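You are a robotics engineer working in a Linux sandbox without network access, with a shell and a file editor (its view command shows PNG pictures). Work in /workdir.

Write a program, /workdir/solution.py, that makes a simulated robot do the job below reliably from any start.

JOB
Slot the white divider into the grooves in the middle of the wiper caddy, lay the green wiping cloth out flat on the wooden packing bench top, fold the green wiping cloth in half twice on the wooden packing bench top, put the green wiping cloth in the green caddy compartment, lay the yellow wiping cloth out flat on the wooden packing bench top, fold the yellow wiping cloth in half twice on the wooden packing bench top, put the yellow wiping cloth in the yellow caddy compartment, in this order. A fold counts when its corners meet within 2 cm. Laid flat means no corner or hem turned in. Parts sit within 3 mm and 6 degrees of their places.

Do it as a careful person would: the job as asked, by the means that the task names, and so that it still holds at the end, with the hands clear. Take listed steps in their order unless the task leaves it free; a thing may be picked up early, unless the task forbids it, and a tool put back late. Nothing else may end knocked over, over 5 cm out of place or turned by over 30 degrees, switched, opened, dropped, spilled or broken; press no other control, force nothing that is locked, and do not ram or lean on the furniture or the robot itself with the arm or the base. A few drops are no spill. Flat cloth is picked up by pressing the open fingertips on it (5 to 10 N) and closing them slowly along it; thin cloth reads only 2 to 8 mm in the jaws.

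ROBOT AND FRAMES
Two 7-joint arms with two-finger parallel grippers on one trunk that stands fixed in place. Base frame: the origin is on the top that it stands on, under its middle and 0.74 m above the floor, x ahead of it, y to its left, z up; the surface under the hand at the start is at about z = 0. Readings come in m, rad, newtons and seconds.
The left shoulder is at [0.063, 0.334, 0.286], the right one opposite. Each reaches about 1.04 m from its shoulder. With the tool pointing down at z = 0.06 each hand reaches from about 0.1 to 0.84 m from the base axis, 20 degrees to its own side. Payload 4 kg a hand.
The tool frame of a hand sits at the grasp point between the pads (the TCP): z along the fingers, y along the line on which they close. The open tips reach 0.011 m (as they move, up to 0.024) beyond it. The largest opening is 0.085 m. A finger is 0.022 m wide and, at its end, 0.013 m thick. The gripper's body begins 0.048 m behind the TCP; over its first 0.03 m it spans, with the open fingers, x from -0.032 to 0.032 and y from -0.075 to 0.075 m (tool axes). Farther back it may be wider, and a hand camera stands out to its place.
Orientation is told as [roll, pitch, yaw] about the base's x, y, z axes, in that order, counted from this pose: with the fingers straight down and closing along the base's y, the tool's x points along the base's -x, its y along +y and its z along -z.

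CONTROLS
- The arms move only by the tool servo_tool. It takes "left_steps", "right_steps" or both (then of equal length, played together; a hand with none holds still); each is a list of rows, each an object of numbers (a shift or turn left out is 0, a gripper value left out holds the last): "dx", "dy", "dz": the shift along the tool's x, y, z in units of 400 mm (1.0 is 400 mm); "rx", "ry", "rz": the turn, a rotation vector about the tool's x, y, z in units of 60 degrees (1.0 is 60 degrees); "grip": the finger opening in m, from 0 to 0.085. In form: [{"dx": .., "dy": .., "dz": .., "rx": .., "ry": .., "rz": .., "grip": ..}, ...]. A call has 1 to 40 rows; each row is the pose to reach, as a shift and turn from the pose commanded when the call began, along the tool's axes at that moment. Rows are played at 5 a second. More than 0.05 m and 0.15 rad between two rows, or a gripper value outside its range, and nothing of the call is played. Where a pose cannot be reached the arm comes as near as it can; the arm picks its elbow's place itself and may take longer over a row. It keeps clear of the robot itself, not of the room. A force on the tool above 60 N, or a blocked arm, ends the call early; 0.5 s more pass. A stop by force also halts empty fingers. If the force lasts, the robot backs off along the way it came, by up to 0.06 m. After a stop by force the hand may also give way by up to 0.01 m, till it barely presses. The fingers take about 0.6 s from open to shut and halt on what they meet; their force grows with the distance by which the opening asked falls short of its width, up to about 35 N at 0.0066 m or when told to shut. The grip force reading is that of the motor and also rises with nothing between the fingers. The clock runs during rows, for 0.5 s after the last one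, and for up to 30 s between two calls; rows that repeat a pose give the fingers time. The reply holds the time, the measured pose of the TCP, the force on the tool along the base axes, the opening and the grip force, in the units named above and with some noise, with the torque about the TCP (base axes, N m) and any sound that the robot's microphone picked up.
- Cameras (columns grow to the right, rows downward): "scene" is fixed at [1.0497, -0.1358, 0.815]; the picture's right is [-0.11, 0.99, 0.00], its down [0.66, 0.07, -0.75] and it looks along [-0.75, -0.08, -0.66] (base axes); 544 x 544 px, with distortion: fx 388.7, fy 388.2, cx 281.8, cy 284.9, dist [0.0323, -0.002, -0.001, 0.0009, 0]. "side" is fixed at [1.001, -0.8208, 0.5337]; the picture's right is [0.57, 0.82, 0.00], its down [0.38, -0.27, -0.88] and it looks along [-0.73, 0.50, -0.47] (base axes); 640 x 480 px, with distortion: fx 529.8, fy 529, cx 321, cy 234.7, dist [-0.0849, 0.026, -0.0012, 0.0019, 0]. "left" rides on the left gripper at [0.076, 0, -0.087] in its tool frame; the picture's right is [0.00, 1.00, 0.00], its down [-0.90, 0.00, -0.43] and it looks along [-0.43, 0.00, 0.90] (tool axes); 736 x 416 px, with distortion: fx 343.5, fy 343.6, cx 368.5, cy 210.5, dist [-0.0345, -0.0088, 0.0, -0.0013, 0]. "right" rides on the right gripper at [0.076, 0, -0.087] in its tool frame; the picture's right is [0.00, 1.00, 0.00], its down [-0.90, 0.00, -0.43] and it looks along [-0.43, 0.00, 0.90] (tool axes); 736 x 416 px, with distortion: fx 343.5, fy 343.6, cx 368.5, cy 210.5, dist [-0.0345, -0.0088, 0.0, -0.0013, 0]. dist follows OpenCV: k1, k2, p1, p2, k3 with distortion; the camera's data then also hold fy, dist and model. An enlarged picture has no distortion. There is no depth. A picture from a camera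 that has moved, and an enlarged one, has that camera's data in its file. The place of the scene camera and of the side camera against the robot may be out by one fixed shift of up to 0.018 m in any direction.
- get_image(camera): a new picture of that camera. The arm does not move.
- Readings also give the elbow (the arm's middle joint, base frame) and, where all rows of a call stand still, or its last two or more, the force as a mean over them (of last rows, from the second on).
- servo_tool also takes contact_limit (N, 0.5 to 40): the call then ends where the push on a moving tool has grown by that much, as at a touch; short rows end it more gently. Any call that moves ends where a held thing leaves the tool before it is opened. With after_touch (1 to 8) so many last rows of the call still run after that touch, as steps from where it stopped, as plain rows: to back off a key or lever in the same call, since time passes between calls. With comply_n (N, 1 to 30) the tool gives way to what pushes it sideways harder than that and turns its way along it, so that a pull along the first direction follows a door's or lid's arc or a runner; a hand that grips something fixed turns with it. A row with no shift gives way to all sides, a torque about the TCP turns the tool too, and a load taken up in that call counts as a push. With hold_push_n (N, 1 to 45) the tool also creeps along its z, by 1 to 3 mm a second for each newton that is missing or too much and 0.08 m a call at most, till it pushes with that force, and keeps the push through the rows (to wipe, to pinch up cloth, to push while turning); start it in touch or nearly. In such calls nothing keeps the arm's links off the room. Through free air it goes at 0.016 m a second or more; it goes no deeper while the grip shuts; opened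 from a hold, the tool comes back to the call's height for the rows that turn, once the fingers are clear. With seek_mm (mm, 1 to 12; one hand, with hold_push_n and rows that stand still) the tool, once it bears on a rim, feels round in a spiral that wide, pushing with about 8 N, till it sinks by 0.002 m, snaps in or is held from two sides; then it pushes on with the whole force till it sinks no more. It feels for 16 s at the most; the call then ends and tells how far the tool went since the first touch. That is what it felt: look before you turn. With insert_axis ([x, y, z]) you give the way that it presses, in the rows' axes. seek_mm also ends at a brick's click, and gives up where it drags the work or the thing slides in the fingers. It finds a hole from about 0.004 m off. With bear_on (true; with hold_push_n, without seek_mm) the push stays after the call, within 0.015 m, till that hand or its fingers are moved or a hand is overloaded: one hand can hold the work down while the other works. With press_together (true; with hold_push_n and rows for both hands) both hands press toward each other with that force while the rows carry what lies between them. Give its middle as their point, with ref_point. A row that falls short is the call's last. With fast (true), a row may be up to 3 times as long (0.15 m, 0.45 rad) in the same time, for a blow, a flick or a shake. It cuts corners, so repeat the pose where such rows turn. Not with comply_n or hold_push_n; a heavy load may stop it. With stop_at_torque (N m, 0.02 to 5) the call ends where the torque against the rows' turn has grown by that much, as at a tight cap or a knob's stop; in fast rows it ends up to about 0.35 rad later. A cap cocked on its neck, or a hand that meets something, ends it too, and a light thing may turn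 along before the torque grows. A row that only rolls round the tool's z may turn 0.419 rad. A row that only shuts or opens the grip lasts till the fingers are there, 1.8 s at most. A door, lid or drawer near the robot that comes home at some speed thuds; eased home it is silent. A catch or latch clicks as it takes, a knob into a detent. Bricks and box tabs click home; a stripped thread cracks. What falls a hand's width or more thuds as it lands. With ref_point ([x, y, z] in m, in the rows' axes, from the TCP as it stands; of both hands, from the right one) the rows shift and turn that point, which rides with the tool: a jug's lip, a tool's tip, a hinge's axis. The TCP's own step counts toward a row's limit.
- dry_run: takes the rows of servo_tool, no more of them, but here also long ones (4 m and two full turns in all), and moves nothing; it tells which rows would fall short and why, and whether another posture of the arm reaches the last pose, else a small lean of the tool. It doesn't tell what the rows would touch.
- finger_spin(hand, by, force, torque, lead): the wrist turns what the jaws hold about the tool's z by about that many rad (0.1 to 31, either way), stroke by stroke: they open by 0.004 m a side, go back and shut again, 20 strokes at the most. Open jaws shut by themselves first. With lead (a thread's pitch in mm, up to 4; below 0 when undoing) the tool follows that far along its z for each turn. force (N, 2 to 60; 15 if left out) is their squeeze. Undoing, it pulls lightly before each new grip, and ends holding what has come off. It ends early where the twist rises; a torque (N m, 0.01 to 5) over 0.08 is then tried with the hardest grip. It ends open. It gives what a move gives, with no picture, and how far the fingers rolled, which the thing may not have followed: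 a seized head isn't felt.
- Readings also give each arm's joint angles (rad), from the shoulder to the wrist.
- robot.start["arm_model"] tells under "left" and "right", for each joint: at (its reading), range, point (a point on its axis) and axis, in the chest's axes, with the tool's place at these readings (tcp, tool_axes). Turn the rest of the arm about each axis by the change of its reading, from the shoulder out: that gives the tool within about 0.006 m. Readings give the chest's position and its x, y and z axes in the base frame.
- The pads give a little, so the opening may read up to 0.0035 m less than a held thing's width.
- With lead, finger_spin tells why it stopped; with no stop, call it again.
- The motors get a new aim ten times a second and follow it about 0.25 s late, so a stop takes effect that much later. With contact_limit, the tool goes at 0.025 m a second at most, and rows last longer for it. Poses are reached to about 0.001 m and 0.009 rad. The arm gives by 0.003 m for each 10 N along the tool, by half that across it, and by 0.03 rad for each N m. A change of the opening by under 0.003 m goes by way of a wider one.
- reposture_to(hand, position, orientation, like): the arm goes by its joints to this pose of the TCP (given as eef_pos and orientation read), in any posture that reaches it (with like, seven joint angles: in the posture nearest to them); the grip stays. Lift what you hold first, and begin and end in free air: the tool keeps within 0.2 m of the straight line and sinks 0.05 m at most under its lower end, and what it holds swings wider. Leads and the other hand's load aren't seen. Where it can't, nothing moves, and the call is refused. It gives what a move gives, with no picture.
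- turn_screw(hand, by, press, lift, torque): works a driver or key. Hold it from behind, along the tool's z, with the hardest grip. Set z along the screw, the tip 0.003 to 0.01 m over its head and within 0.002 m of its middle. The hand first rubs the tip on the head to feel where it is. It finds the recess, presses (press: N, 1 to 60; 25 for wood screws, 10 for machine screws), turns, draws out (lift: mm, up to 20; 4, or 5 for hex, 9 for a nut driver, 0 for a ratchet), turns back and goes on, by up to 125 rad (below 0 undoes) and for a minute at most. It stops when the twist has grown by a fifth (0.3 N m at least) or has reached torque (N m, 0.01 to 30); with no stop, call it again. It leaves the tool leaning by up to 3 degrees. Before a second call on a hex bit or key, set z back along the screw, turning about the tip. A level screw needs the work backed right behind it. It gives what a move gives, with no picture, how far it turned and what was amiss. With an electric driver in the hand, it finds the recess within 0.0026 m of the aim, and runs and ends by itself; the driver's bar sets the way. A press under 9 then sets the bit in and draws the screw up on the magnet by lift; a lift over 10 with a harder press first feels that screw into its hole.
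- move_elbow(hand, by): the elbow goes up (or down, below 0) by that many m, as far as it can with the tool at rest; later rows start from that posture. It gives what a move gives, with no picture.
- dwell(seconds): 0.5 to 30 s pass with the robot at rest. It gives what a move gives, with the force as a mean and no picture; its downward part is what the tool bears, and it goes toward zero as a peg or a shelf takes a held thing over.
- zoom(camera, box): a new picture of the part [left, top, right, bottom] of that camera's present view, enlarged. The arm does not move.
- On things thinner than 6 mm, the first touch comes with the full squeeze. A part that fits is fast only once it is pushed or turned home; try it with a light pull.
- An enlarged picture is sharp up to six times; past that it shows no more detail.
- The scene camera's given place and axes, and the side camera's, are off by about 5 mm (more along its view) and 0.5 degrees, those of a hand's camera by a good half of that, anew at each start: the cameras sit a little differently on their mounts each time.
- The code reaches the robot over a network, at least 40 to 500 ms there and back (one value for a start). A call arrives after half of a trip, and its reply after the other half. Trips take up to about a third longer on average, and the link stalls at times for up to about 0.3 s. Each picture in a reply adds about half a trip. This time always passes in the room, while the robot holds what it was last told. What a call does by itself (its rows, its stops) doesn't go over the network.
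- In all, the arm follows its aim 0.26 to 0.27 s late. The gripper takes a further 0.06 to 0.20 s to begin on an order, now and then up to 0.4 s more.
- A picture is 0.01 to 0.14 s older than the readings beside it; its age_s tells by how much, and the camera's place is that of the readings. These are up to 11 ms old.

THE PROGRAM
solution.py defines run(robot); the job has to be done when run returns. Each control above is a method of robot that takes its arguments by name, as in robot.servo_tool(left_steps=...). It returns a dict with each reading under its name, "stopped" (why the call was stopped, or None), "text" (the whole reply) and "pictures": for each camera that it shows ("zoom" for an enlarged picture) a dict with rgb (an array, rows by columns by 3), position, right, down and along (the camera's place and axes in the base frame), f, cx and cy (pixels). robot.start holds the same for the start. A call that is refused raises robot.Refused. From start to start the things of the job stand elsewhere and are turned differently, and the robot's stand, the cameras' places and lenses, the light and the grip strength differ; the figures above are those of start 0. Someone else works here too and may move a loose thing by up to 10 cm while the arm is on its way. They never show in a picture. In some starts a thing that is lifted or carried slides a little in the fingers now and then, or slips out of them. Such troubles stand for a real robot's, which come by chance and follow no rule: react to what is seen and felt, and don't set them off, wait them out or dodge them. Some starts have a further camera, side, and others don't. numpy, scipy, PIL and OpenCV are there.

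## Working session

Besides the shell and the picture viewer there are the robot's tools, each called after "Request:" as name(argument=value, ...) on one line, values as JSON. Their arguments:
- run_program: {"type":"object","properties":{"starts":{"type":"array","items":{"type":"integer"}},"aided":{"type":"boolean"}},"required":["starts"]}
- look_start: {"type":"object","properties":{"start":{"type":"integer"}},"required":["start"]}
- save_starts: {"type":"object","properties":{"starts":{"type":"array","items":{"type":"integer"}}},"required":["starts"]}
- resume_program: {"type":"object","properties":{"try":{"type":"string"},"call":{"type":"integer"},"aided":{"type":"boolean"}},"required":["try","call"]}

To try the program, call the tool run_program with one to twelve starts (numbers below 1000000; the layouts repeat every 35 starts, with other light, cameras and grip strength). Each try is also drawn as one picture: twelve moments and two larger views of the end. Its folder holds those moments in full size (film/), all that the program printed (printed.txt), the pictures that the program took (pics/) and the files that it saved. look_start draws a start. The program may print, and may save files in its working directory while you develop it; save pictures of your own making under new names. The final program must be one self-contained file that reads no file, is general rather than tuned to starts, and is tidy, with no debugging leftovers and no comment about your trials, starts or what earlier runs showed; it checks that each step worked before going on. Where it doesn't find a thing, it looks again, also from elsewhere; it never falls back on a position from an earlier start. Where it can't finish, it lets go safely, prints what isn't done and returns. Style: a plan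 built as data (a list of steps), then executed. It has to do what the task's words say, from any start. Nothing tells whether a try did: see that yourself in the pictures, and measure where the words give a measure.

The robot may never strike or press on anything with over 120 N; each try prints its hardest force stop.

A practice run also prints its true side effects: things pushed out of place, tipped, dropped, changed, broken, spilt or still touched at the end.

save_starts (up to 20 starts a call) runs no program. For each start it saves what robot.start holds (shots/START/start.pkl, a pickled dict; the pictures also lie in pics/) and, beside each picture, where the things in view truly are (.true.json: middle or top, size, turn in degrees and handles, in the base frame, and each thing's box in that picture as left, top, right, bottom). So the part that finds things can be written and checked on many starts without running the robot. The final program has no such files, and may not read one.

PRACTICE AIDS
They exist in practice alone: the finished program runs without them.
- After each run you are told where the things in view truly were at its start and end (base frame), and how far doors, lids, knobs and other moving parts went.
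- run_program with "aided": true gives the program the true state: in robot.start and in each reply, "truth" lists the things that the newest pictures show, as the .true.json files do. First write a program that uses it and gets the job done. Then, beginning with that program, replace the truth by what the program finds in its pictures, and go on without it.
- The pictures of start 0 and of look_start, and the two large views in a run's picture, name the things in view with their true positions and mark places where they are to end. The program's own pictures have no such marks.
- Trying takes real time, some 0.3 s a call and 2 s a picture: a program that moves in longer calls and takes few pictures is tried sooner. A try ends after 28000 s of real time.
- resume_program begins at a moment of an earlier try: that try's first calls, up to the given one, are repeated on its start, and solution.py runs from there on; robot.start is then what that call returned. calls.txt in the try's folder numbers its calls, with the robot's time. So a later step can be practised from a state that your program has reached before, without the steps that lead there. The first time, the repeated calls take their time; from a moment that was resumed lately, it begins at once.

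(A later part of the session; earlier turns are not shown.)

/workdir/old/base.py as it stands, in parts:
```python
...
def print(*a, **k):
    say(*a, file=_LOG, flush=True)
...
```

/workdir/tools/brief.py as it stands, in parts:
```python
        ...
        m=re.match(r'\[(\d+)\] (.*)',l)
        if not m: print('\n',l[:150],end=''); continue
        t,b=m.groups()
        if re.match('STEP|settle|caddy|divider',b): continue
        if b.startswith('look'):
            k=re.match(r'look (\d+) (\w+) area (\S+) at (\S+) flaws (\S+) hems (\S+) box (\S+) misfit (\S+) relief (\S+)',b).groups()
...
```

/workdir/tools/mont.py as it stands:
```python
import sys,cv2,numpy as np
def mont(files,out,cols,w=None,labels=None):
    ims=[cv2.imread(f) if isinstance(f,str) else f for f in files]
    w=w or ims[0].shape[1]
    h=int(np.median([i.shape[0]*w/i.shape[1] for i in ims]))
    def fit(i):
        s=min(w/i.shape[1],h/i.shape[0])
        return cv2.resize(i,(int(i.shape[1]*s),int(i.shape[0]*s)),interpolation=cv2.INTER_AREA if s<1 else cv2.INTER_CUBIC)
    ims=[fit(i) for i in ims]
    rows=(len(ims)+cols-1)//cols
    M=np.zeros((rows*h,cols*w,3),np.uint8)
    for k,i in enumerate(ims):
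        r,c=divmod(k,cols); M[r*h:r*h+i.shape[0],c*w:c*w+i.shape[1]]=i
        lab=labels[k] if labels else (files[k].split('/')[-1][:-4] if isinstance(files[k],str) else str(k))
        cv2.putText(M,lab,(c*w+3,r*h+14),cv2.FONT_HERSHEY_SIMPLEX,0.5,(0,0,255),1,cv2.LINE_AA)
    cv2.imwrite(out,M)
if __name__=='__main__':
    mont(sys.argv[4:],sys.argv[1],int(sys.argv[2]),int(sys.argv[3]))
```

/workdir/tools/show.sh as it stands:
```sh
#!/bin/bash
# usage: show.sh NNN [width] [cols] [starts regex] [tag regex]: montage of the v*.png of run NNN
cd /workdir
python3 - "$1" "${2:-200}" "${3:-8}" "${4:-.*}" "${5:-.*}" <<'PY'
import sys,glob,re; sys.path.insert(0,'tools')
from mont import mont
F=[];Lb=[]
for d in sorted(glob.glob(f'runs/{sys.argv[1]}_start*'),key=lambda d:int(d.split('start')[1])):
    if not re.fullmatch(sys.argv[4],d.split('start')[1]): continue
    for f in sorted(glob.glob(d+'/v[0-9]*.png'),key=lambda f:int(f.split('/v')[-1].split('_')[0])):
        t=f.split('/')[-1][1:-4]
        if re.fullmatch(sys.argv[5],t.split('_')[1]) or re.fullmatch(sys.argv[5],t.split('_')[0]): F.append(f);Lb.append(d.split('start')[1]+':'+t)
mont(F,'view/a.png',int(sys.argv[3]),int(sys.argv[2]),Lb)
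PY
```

```bash
cd /workdir; sed -i "s/if re.match('STEP|settle|caddy|divider',b)/if re.match('STEP|settle|caddy|divider|spread|seated',b)/" tools/brief.py; python3 tools/brief.py 046 | cut -c1-200
```

```text
== 2 in 0.034 in 0.033 FAILED the divider did not go down in its grooves in 0.017
170 #1g a0.28 PICK flaw 2.375 right g5.1
214 #2g a0.55 R c6.8 s0.13 t-0.7 w1 g6.3/4.5
256 #3g a0.73 R c2.3 s0.24 t-0.1 w-1 g2.9/1.3
307 #4g a0.94 270,271 m28,39 r0.32 IRON left [-0.914,-0.405] 0.08
   318 !left p=[0.313,0.261,0.015] miss=0.106 0.01 f=[-0.2,-0.1,-0.3] gap=0.078 q=[0.03,0.52,-0.31,2.45,0.71,0.24,0.16] stopped in row 2 (left hand): the held thing left the too FAILED row 1 steps far
== 7 in 0.016
85 #1g a0.42 PICK flaw 1.771 right g2.4
128 #2g a0.49 R c5.7 s0.14 t-0.6 w1 g6.8/2.1
   151 !left p=[0.394,0.239,0.298] miss=0.002 0.00 f=[-0.1,0.1,0.2] gap=0.0 q=[0.35,0.06,0.38,1.8,-0.31,1.3,-1.52] stopped in row 12 (left hand): the held thing left the tool
   151 !right p=[0.397,0.143,0.293] miss=0.008 0.01 f=[0.6,0.2,0.1] gap=0.0016 q=[0.61,0.54,-0.41,1.19,0.04,1.24,0.58] stopped in row 12 (left hand): the held thing left the too TROUBLE stopped in row
174 #3g a0.39 R c10.7 s0.27 t1.4 w-1 g2.8/3.1
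224 #4g a0.50 R c4.7 s0.25 t-0.5 w1 g3.3/2.3
264 #5g a0.78 R c3.0 s0.26 t0.3 w-1 g2.6/2.5
319 #6g a0.95 269,270 m15,10 r0.14 R c1.9 s0.27 t1.6 w-1 g2.3/2.2
360 #7g a0.93 265,273 m22,19 r0.58 IRON right [-0.999,0.034] 0.08
374 #8g a0.96 268,273 m9,5 r0.30 IRON right [-0.964,0.265] 0.08
389 #9g a0.97 271,272 m14,16 r0.21 R c2.6 s0.27 t0.4 w-1 g5.5/2.1
435 #10g a0.99 274,272 m5,5 r0.13 FLAT g2.5/2.2
467 #11g a0.50 137,273 m7,9 r0.29 FOLD extra [0.0,0.002] gap 0.0 IRON left [-0.99,0.143] 0.08
482 #13g a0.50 137,273 m3,3 r0.05 g11.0 ENDS 0.066 4 [0.111,0.118] shrink 0.044
518 #15g a0.28 FOLD extra [-0.007,0.071] gap 0.061 FAILED the corners do not meet
536 #18g a0.29 R c7.1 s0.14 t-1.1 w-1 g7.3/2.4
587 #19g a0.49 R c5.0 s0.24 t-1.7 w-1 g2.2/2.8
636 #20g a0.82 R c2.8 s0.27 t1.5 w-1 g6.5/2.7
686 #21g a0.97 271,269 m3,4 r0.11 FLAT g2.2/2.5
717 #22g a0.49 138,271 m6,6 r0.15 FOLD extra [0.002,0.002] gap 0.006 g5.6 ENDS 0.066 4 [0.121,0.103] shrink 0.047
751 #25g a0.48 136,271 m5,6 r0.23 g2.7 ENDS 0.075 2 [0.125,0.105] shrink 0.041
782 #27g a0.48 134,275 m10,11 r0.32 IRON left [-0.747,-0.665] 0.08
   794 !left p=[0.434,0.147,0.03] miss=0.091 0.01 f=[1.8,-1.4,3.0] gap=0.0803 q=[0.1,0.69,-0.51,1.94,0.56,0.64,-0.13] stopped in row 3 (left hand): the held thing left the tool
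803 #28g a0.49 134,275 m9,11 r0.34 g3.1 ENDS 0.066 7 [0.125,0.115] shrink 0.031
   822 !left p=[0.44,0.177,0.03] miss=0.090 0.01 f=[-0.1,-1.4,3.4] gap=0.0729 q=[0.21,0.63,-0.24,1.97,0.27,0.56,-0.65] stopped in row 3 (left hand): the held thing left the tool
 Traceback (most recent call last):
 File "solution.py",line 1222,in run
 _run(robot)
 ~~~~^^^^^^^
 File "solution.py",line 1169,in run
 action(job,*arguments)
 ~~~~~~^^^^^^^^^^^^^^^^^
 File "solution.py",line 1113,in fold_again
 self.look(colour,0.0034,0.36)
 ~~~~~~~~~^^^^^^^^^^^^^^^^^^^^^^
 File "solution.py",line 1240,in _limited
 if self.bot.last["time_s"] > LIMIT: raise SystemError("dev time limit")
 ^^^^^^^^^^^^^^^^^^^^^^^^^^^^^^^^^^^
 SystemError: dev time limit
 
== 9 in 0.016
68 #1g a0.25 PICK flaw 2.108 right g5.0
109 #2g a0.58 R c7.8 s0.20 t1.2 w-1 g2.0/2.0
153 #3g a0.63 R c3.5 s0.25 t-0.3 w1 g3.4/2.0
196 #4g a0.94 255,276 m11,7 r0.19 R c3.3 s0.23 t1.6 w-1 g3.9/1.6
238 #5g a0.90 274,249 m16,8 r0.30 IRON right [-0.035,-0.999] 0.08
251 #6g a0.88 273,242 m7,6 r0.11 R c2.5 s0.27 t1.4 w-1 g5.7/4.8
294 #7g a0.92 256,274 m15,17 r0.58 IRON left [-0.998,-0.055] 0.08
312 #8g a0.98 273,273 m7,9 r0.15 FLAT g2.3/2.3
345 #9g a0.50 138,276 m4,5 r0.15 FOLD extra [0.002,0.003] gap 0.002 g11.4 ENDS 0.066 4 [0.118,0.123] shrink 0.035
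374 #12g a0.23 FOLD extra [0.055,-0.03] gap 0.118 FAILED the corners do not meet
387 #15g a0.24 PICK flaw 2.136 right g2.0
419 #16g a0.38 R c8.2 s0.23 t1.7 w-1 g4.4/4.0
467 #17g a0.39 R c6.6 s0.23 t-0.9 w1 g2.7/2.4
504 #18g a0.73 R c2.9 s0.27 t-1.6 w-1 g2.9/3.1
551 #19g a1.00 275,271 m4,5 r0.09 FLAT g2.5/3.1
582 #20g a0.51 139,273 m5,6 r0.13 FOLD extra [0.001,0.002] gap 0.007 g11.4 ENDS 0.066 4 [0.12,0.121] shrink 0.032
612 #23g a0.28 FOLD extra [0.068,-0.019] gap 0.16 FAILED the corners do not meet
== 10 in 0.017
73 #1g a0.25 PICK flaw 2.991 right g7.8
116 #2g a0.25 PICK flaw 3.72 right g4.8
154 #3g a0.35 PICK flaw 1.819 right g2.4
188 #4g a0.42 R c8.2 s0.13 t1.0 w1 g2.3/6.6
227 #5g a0.60 R c3.2 s0.25 t1.6 w-1 g2.3/2.4
270 #6g a0.99 273,272 m4,5 r0.08 FLAT g2.4/5.4
304 #7g a0.49 135,275 m7,8 r0.35 FOLD extra [-0.002,0.002] gap 0.008 IRON left [-0.98,-0.201] 0.08
325 #9g a0.49 136,275 m8,11 r0.26 g5.3 ENDS 0.066 4 [0.112,0.11] shrink 0.053
361 #11g a0.24 142,135 m12,17 r0.43 FOLD extra [0.004,0.0] gap 0.006
382 #14g a0.25 141,136 m12,17 r0.44 g6.4
415 #18g a0.26 147,143 m16,18 r0.64 STOW off [0.006,0.002] [0.002,0.01] [0.082,0.076]
423 #21y a0.25 PICK flaw 1.593 right
   426 !left p=[0.498,0.55,0.321] miss=0.002 0.00 f=[-0.6,-0.1,0.2] gap=0.085 q=[-0.31,0.43,0.27,1.19,-0.11,1.53,-0.04] stopped in row 3 (right hand): the arm was blocked (upper
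   426 !right p=[0.127,-0.649,0.378] miss=0.373 0.17 f=[-0.4,-0.6,0.4] gap=0.042 q=[0.42,-0.64,1.03,1.65,0.54,1.66,0.67] stopped in row 3 (right hand): the arm was blocked (uppe TROUBLE stopped in row
444 #22y a0.25 PICK flaw 1.547 right g6.9
486 #23y a0.35 R c9.3 s0.16 t-0.8 w1 g4.9/3.2
531 #24y a0.60 R c3.2 s0.25 t-0.4 w-1 g2.4/5.9
577 #25y a0.85 R c2.7 s0.27 t-1.5 w-1 g4.7/4.8
619 #26y a0.97 273,271 m11,15 r0.21 R c2.5 s0.27 t1.5 w-1 g1.7/6.1
664 #27y a0.98 272,274 m15,16 r0.28 IRON left [0.077,0.997] 0.08
679 #28y a1.00 275,276 m11,15 r0.12 IRON left [0.833,0.554] 0.08
694 #29y a1.01 276,276 m4,5 r0.07 FLAT g2.5/2.5
722 #30y a0.52 140,278 m4,6 r0.08 FOLD extra [0.002,0.002] gap 0.002 g2.9 ENDS 0.066 4 [0.1,0.109] shrink 0.069
   740 !left p=[0.455,0.19,0.034] miss=0.086 0.01 f=[1.1,-2.0,3.5] gap=0.072 q=[0.0,0.68,-0.49,1.93,0.53,0.64,-0.84] stopped in row 3 (left hand): the held thing left the tool
748 #33y a0.49 142,270 m13,11 r0.24 g6.1 ENDS 0.075 2 [0.104,0.1] shrink 0.074
783 #35y a0.27 146,141 m9,11 r0.47 FOLD extra [0.007,0.001] gap 0.012
802 #38y a0.27 146,141 m10,11 r0.46 g7.4
 Traceback (most recent call last):
 File "solution.py",line 1222,in run
 _run(robot)
 ~~~~^^^^^^^
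 File "solution.py",line 1169,in run
 action(job,*arguments)
 ~~~~~~^^^^^^^^^^^^^^^^^
 File "solution.py",line 1137,in stow
 view = self.look(colour,0.011,0.36)
 File "solution.py",line 1240,in _limited
 if self.bot.last["time_s"] > LIMIT: raise SystemError("dev time limit")
 ^^^^^^^^^^^^^^^^^^^^^^^^^^^^^^^^^^^
 SystemError: dev time limit
 
```

```bash
cd /workdir; tools/show.sh 046 228 7 '7|9|10' 'ends|fine|folded|stowed|clasp'; python3 - <<'E'
import re
s=open('/workdir/tools/brief.py').read()
s=s.replace("if not m: print('\\n',l[:150],end=''); continue","if not m:\n            if 'Error' in l and 'raise' not in l: print('\\n',l[:150],end='')\n            continue")
open('/workdir/tools/brief.py','w').write(s)
E
```

```text
(no output)
```

View /workdir/view/a.png

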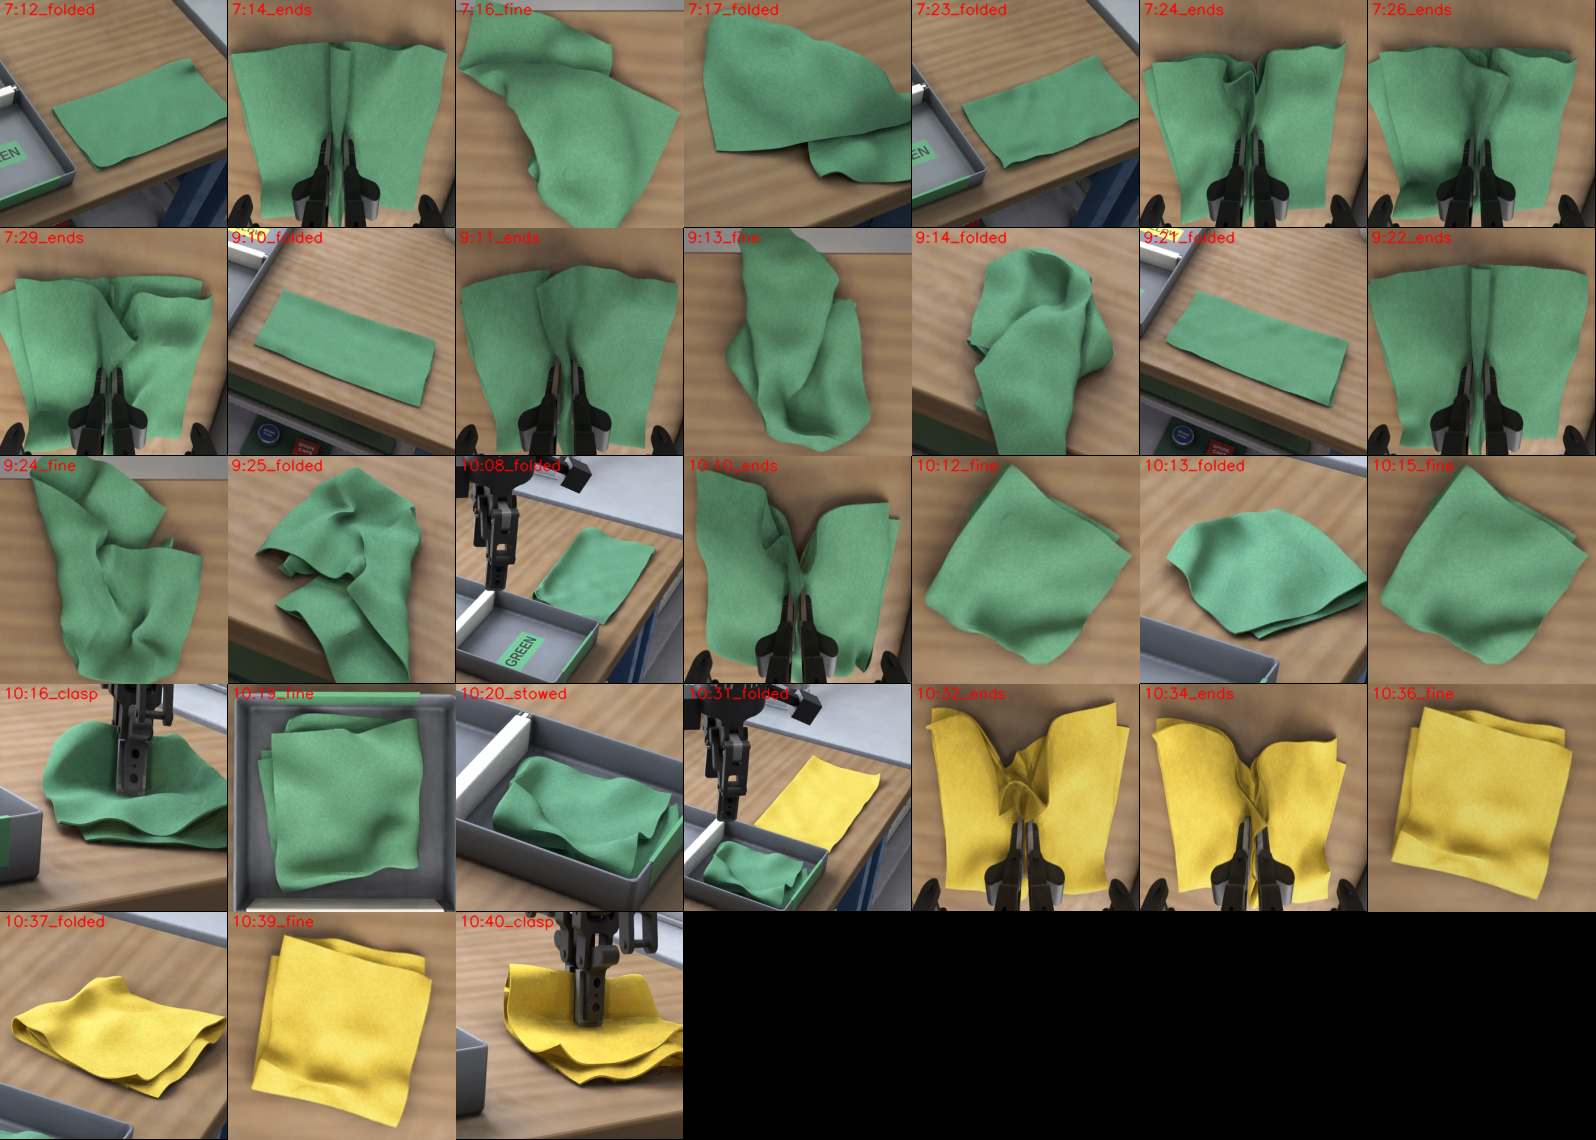

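```bash
cd /workdir; python3 - <<'E'
import sys,glob; sys.path.insert(0,'tools')
from mont import mont
F=[]
for r in ('041','042'):
    F+=sorted(glob.glob(f'runs/{r}_start8/v0[1-4]*.png'))
mont(F,'view/a.png',4,400,[f[5:8]+f.split('/')[-1][3:-4] for f in F])
E
grep -n "" runs/046_start2/log.txt | sed -n 1,16p | cut -c1-200
```

```text
1:[0] STEP find the caddy and the cloths
2:[28] caddy [0.345, -0.085] 0.001 edge 0.558 [0.398, 0.19] 0.97 bias {'left': [-0.004, 0.001, 0.0], 'right': [-0.002, 0.002, 0.0]}
3:[28] STEP slot the divider into the caddy
4:[37] settle left [-0.1, 0.1, -1.2, 1.4, 0.3, 1.6, -1.1] [1.0, 0.0, 0.0, 1.4, 0.0, 1.7, -1.1] [0.4, 0.0, -0.6, 1.4, 0.2, 1.6, -1.0]
5:[43] divider [0.3632, 0.0639, -171.4806, 0.1766, 0.0157]
6:[64] in [0.345, -0.085, 0.034] [0.7, 0.6, 0.3]
7:[71] in wiggled [0.345, -0.086, 0.033] [0.0, 0.1, 0.4]
8:[82] FAILED the divider did not go down in its grooves
9:[89] STEP find the caddy and the cloths
10:[117] settle left [-0.9, 0.5, -0.8, 1.2, 0.4, 1.6, -0.4] [-0.5, 0.4, 0.0, 1.2, 0.0, 1.5, -0.4] [-0.6, 0.4, -0.2, 1.2, 0.1, 1.5, -0.2]
11:[117] caddy [0.345, -0.086] 0.001 edge 0.56 [0.4, 0.189] 0.971 bias {'left': [-0.004, 0.001, 0.0], 'right': [-0.001, 0.002, 0.0]}
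12:[117] STEP slot the divider into the caddy
13:[125] settle left [0.1, 0.0, -1.0, 1.4, 0.2, 1.6, -1.0] [1.0, -0.0, 0.0, 1.4, 0.0, 1.7, -1.0] [0.3, 0.0, -0.7, 1.4, 0.2, 1.6, -1.0]
14:[130] divider [0.3659, 0.0647, -171.2976, 0.1761, 0.0156]
15:[152] in [0.347, -0.085, 0.017] [-0.4, 0.1, 0.8]
16:[160] settle left [0.3, 0.4, -0.8, 1.7, 0.2, 0.9, 0.5] [0.8, 0.3, 0.0, 1.7, 0.0, 1.1, 0.6] [0.7, 0.3, -0.1, 1.7, -0.2, 0.9, 0.8]
```

View /workdir/view/a.png

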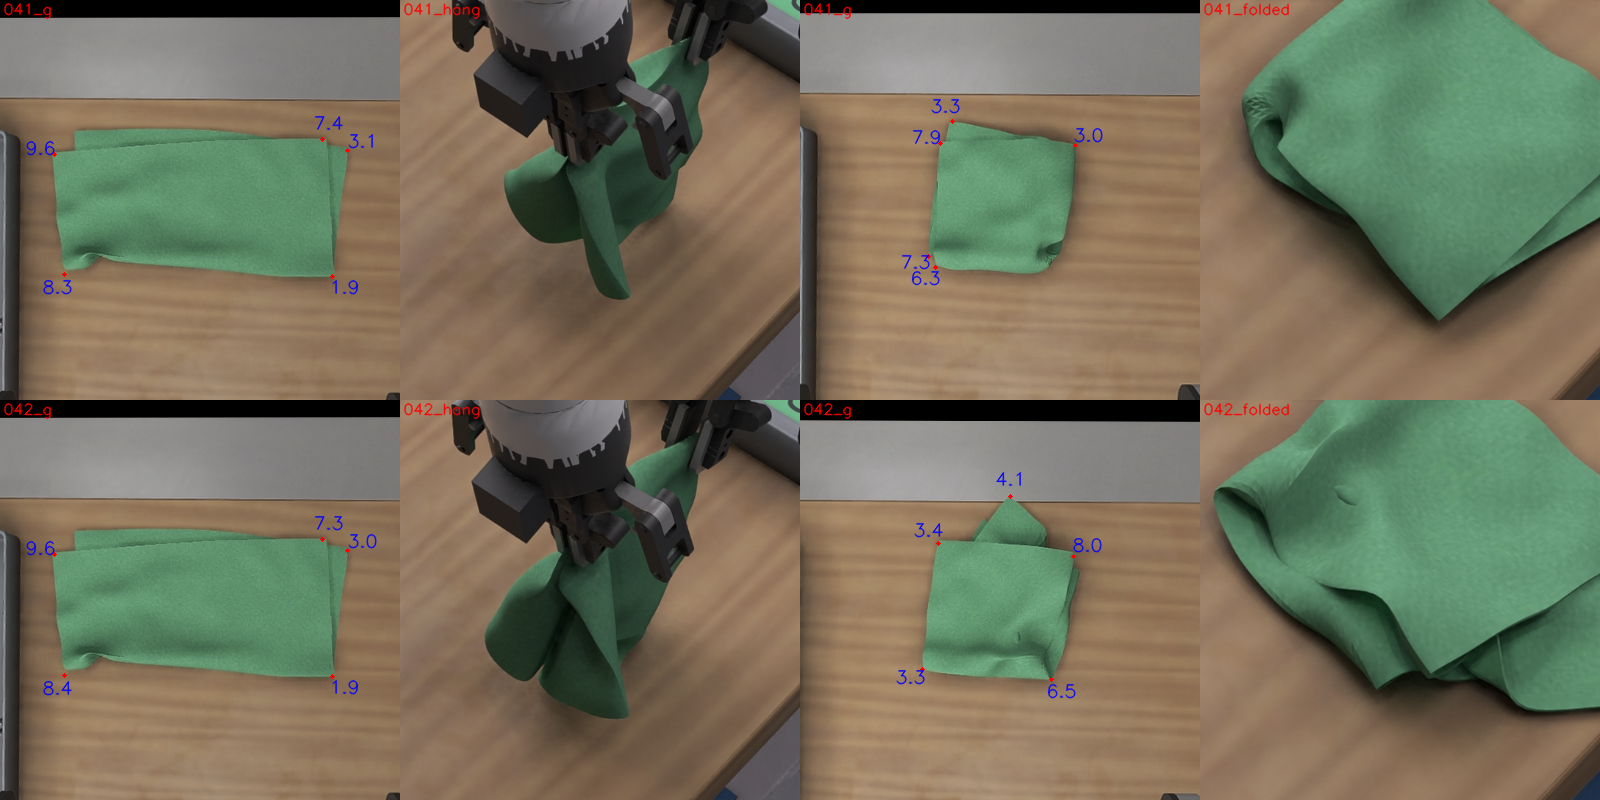

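```bash
cd /workdir; wc -l src/*.py; cat src/a_core.py
```

```text
  277 src/a_core.py
  337 src/b_vision.py
  530 src/c_job.py
   36 src/d_plan.py
   54 src/z_dev.py
 1234 total
"""Slots the divider into the wiper caddy, then lays out, folds and stows the green and the yellow cloth."""
from contextlib import suppress

import cv2
import numpy as np
from scipy import ndimage
from scipy.spatial.transform import Rotation as Rot

HANDS = ("left", "right")
SHOULDER = {"left": np.array([0.06, 0.33, 0.286]), "right": np.array([0.06, -0.33, 0.286])}
FINGERS_DOWN = np.diag([-1.0, 1.0, -1.0])
UP = np.array([0.0, 0.0, 1.0])
TIP = 0.024                                    # shut fingertips beyond the TCP
WRIST = 0.31 + TIP                             # wrist joint behind the fingertips
UPPER_ARM, FOREARM = 0.421, 0.314
CAMERA = np.array([0.076, 0.0, -0.087 - TIP])  # hand camera from the fingertips, tool axes
CAMERA_ROOM = 0.16                             # between two hands with a camera between them
WIDE = 0.085
EMPTY = 0.0007                                 # shut jaws that read less hold nothing

CADDY = np.array([0.372, 0.186])
RIM = 0.04
DIVIDER = np.array([0.178, 0.016, 0.036])
SIDE = 0.274                                   # of a cloth
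PINCH = 0.042                                  # opening with which cloth is pinched
DEEP_PINCH = 0.066                             # the same, where two layers have to come up
DEEP_PINCHES = ((0.066, 4), (0.075, 2), (0.066, 7), (0.085, 3), (0.075, 10))  # openings and pushes, tried in turn
CORNER_GAP = 0.016                             # that a fold may show
BITE = 0.052                                   # of folded cloth that is pushed up between the fingers
TILT = 0.08
INSET = np.array([0.013, 0.028])               # of a pinch from a corner: along the hem, and across it
ROUNDS = 14                                    # of unfolding, at most
WOOD = np.array([-0.19, 0.25])                 # chroma of the bench top


class Trouble(Exception):
    """A step did not work out."""


# ---------------------------------------------------------------- geometry

def unit(v):
    return np.asarray(v, float) / max(np.linalg.norm(v), 1e-12)


def distance(a, b):
    return float(np.linalg.norm(np.asarray(a) - b))


def heading(v):
    return float(np.arctan2(v[1], v[0]))


def along(angle):
    return np.array([np.cos(angle), np.sin(angle)])


def at(xy, z=0.0):
    return np.array([xy[0], xy[1], z], float)


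def wrap(angle, period=2 * np.pi):
    return (angle + period / 2) % period - period / 2


def cross(a, b):
    return a[..., 0] * b[..., 1] - a[..., 1] * b[..., 0]


def turned(angle):
    return Rot.from_rotvec([0, 0, angle]).as_matrix()


def bearing(hand, p):
    return heading(np.asarray(p)[:2] - SHOULDER[hand][:2])


class Pose:
    """The place of the shut fingertips. They point down, are turned by yaw, then lean toward `lean` by its length."""

    def __init__(self, p, yaw, lean=(0.0, 0.0)):
        self.p, self.yaw, self.lean = np.array(p, float), float(yaw), np.array(lean, float)
        self.R = Rot.from_rotvec([self.lean[1], -self.lean[0], 0]).as_matrix() @ turned(self.yaw) @ FINGERS_DOWN
        self.tcp = self.p - TIP * self.R[:, 2]

    @staticmethod
    def of(tcp, R, near):
        lean = unit(R[:2, 2]) * np.arccos(np.clip(-R[2, 2], -1, 1))
        upright = Rot.from_rotvec([-lean[1], lean[0], 0]).as_matrix() @ R @ FINGERS_DOWN
        return Pose(tcp + TIP * R[:, 2], near + wrap(heading(upright[:, 0]) - near), lean)

    def to(self, p):
        return Pose(p, self.yaw, self.lean)

    def by(self, shift):
        return self.to(self.p + shift)

    def mix(self, other, s):
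        return Pose(*(a + s * (b - a) for a, b in ((self.p, other.p), (self.yaw, other.yaw), (self.lean, other.lean))))

    def angle_to(self, other):
        return float(Rot.from_matrix(self.R.T @ other.R).magnitude())


def stretch(hand, pose):
    """How far the wrist is from the shoulder."""
    return distance(pose.p - WRIST * pose.R[:, 2], SHOULDER[hand])


def within_reach(hand, pose):
    """The pose, leaned out or in just so far that the wrist is in the arm's range."""
    out = along(bearing(hand, pose.p))
    for extra in sorted(np.arange(-1.2, 1.2, 0.02), key=abs):
        trial = Pose(pose.p, pose.yaw, pose.lean + extra * out)
        if 0.253 < stretch(hand, trial) < 0.71:
            return trial
    return pose


def jaw_yaw(hand, p, closing, near=None):
    """Of the two yaws that close the jaws along that heading, the one that suits the wrist."""
    near = bearing(hand, p) + np.pi if near is None else near
    return near + wrap(closing + np.pi / 2 - near, np.pi)


def splay(places):
    """Leans for hands at those places: where they are close together, they lean apart to make room for a camera."""
    if len(places) == 1:
        return {h: np.zeros(2) for h in places}
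    line = (places["left"] - places["right"])[:2]
    need = np.clip((CAMERA_ROOM - np.linalg.norm(line)) / 0.12, 0, 0.66)
    right = max(need / 2, min(need, 0.2))
    return {"left": -unit(line) * (need - right), "right": unit(line) * right}


def shortfall(opening):
    """How far open fingertips stay behind shut ones."""
    return float(np.interp(opening, [0, 0.03, 0.05, 0.07, 0.085], [0, 0.0005, 0.003, 0.0075, 0.013]))


def overhead(hand, xy, height, facing):
    """The pose that has the hand's camera at that height over xy, the top of its picture toward `facing`.
    Near the trunk the camera stays farther ahead and looks back."""
    ahead = max((0.3 if abs(xy[1] - SHOULDER[hand][1]) < 0.25 else 0.2) - xy[0], 0)
    pose = Pose(at(xy, height) + (ahead, 0, 0), facing + np.pi, along(facing) * 0.24 - (np.arctan2(ahead, height), 0))
    return within_reach(hand, pose.by(-pose.R @ CAMERA))


def hand_outline(pose, opening):
    """The outermost points of fingers, gripper body and camera."""
    sizes = ((0.011, opening / 2 + 0.013, 0), (0.018, opening / 2 + 0.025, -0.04), (0.032, 0.075, -0.072))
    points = [(a * x, b * y, z) for x, y, z in sizes for a in (1, -1) for b in (1, -1)]
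    points += [CAMERA + (0.02, b * 0.03, 0.015) for b in (1, -1)]
    return pose.p + np.array(points) @ pose.R.T


# ---------------------------------------------------------------- the robot

class Bot:
    """Moves the hands by poses in the base frame and takes corrected pictures."""

    def __init__(self, robot):
        self.robot, self.last = robot, robot.start
        self.aim, self.gains, self.bias = {}, {}, {}
        self.shut = set()
        for hand in HANDS:
            self.aim[hand] = self.pose(hand)

    def pose(self, hand):
        tcp = np.array(self.last[hand + "_eef_pos"], float)
        R = Rot.from_euler("xyz", self.last[hand + "_orientation"]).as_matrix() @ FINGERS_DOWN
        q = self.last[hand + "_joint angles"]
        roll = (q[6] + q[4] * np.cos(q[5])) * (1 if hand == "right" else -1)
        return Pose.of(tcp, R, self.aim[hand].yaw if hand in self.aim else bearing(hand, tcp) + np.pi + roll)

    def gap(self, hand):
        return self.last[hand + "_finger_gap"]

    def holds(self, *hands):
        return all(hand in self.shut and self.gap(hand) > EMPTY for hand in hands)

    def rows(self, hand, path):
        start, rows = self.aim[hand], []
        for pose, opening in path:
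            shift = start.R.T @ (pose.tcp - start.tcp) / 0.4
            turn = Rot.from_matrix(start.R.T @ pose.R).as_rotvec() / np.radians(60)
            rows.append(dict(zip(("dx", "dy", "dz", "rx", "ry", "rz"), map(float, (*shift, *turn)))))
            if opening is not None:
                rows[-1]["grip"] = float(np.clip(opening, 0, WIDE))
        return rows

    def play(self, paths, **options):
        """Plays lists of (pose, opening), one for each hand. Tells whether a touch that was asked for ended them."""
        first, count = 0, len(next(iter(paths.values())))
        while first < count:
            end = first + 1
            while end < min(count, first + 40) and all(self.aim[h].angle_to(paths[h][end][0]) < 2.9 for h in paths):
                end += 1
            steps = {h + "_steps": self.rows(h, paths[h][first:end]) for h in paths}
            self.last = self.robot.servo_tool(**steps, **options)
            stopped, short = self.last["stopped"], False
            for hand in paths:
                (goal, opening), got = paths[hand][end - 1], self.pose(hand)
                miss, twist = distance(got.p, goal.p), got.angle_to(goal)
                self.aim[hand] = got
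                short |= not options and (miss > 0.025 or twist > 0.2)
                if opening is not None:
                    (self.shut.discard if opening else self.shut.add)(hand)
                if (stopped and "contact_limit" not in options) or (not options and (miss > 0.012 or twist > 0.08)):  # dev
                    note(self, f"  !{hand} p={r3(got.p)} miss={miss:.3f} {twist:.2f} f={self.last[hand + '_ft_force']} gap={self.gap(hand)} q={np.round(self.last[hand + '_joint angles'], 2).tolist()} {stopped}")  # dev
            if stopped and "left the tool" in stopped:
                if not self.shut & set(paths):
                    first = 1 + min(range(first, end), key=lambda k: sum(distance(paths[h][k][0].p, self.aim[h].p) for h in paths))
                    continue
            elif stopped and "contact_limit" in options:
                return True
            if stopped or short:
                raise Trouble(stopped or "an arm fell short of its pose")
            first = end
        return False

    def move(self, *legs, step=0.044, hold=0, **options):
        """Goes straight from leg to leg. A leg maps hands to a pose, or to a pose and an opening."""
        now = {h: self.aim[h] for h in HANDS if any(h in leg for leg in legs)}
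        paths = {h: [] for h in now}
        for leg in legs:
            goals = {h: leg.get(h, now[h]) for h in now}
            goals = {h: g if isinstance(g, tuple) else (g, None) for h, g in goals.items()}
            n = 1
            for h, (goal, _) in goals.items():
                turn = np.hypot(goal.yaw - now[h].yaw, distance(goal.lean, now[h].lean))
                n = max(n, int(np.ceil(max(distance(goal.p, now[h].p) / step, turn / 0.14))))
            while any(now[h].mix(g, k / n).angle_to(now[h].mix(g, (k + 1) / n)) > 0.145
                      for h, (g, _) in goals.items() for k in range(n)):
                n += 1
            for h, (goal, opening) in goals.items():
                paths[h] += [(now[h].mix(goal, (k + 1) / n), opening) for k in range(n)]
                now[h] = goal
        return self.play({h: path + path[-1:] * hold for h, path in paths.items()}, **options)

    def grip(self, opening, *hands):
        self.move({h: (self.aim[h], opening) for h in hands})

    def rise(self, height, *hands):
        self.move({h: within_reach(h, self.aim[h].by(UP * max(height - self.aim[h].p[2], 0))) for h in hands})

    def settle(self, hand):
        """Brings an elbow that has wandered sideways back over its arm."""
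        q, pose = np.array(self.last[hand + "_joint angles"]), self.pose(hand)
        if abs(q[2]) < 0.5:
            return
        wrist = pose.p - WRIST * pose.R[:, 2] - SHOULDER[hand]
        span = np.linalg.norm(wrist)
        lift = np.arccos(wrist[2] / span) - np.arccos(np.clip((UPPER_ARM ** 2 + span ** 2 - FOREARM ** 2) / (2 * UPPER_ARM * span), -1, 1))
        swing = heading(wrist) * (1 if hand == "right" else -1)
        like = [swing, lift, 0, q[3], 0, np.pi - lift - q[3], q[6] + q[4] * np.cos(q[5])]
        try:
            self.last = self.robot.reposture_to(hand=hand, position=self.last[hand + "_eef_pos"],
                                                orientation=self.last[hand + "_orientation"], like=list(map(float, like)))
            self.aim[hand] = self.pose(hand)
        except self.robot.Refused:
            self.last = self.robot.move_elbow(hand=hand, by=0.2)
        note(self, "settle", hand, np.round(q, 1).tolist(), np.round(like, 1).tolist(), np.round(self.last[hand + "_joint angles"], 1).tolist())  # dev

    def picture(self, camera, box=None):
        if box is None:
            pic = self.robot.get_image(camera=camera)["pictures"][camera]
        else:
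            pic = self.robot.zoom(camera=camera, box=box)["pictures"]["zoom"]
        return {**pic, "rgb": (pic["rgb"] * self.gains.get(camera, 1)).astype(np.uint8),
                "position": pic["position"] - self.bias.get(camera, np.zeros(3)) @ camera_axes(pic)}

    def calibrate(self, camera, pic, error):
        """Takes up a level error in what that picture showed."""
        self.bias[camera] = self.bias.get(camera, 0) + camera_axes(pic) @ at(error)
```

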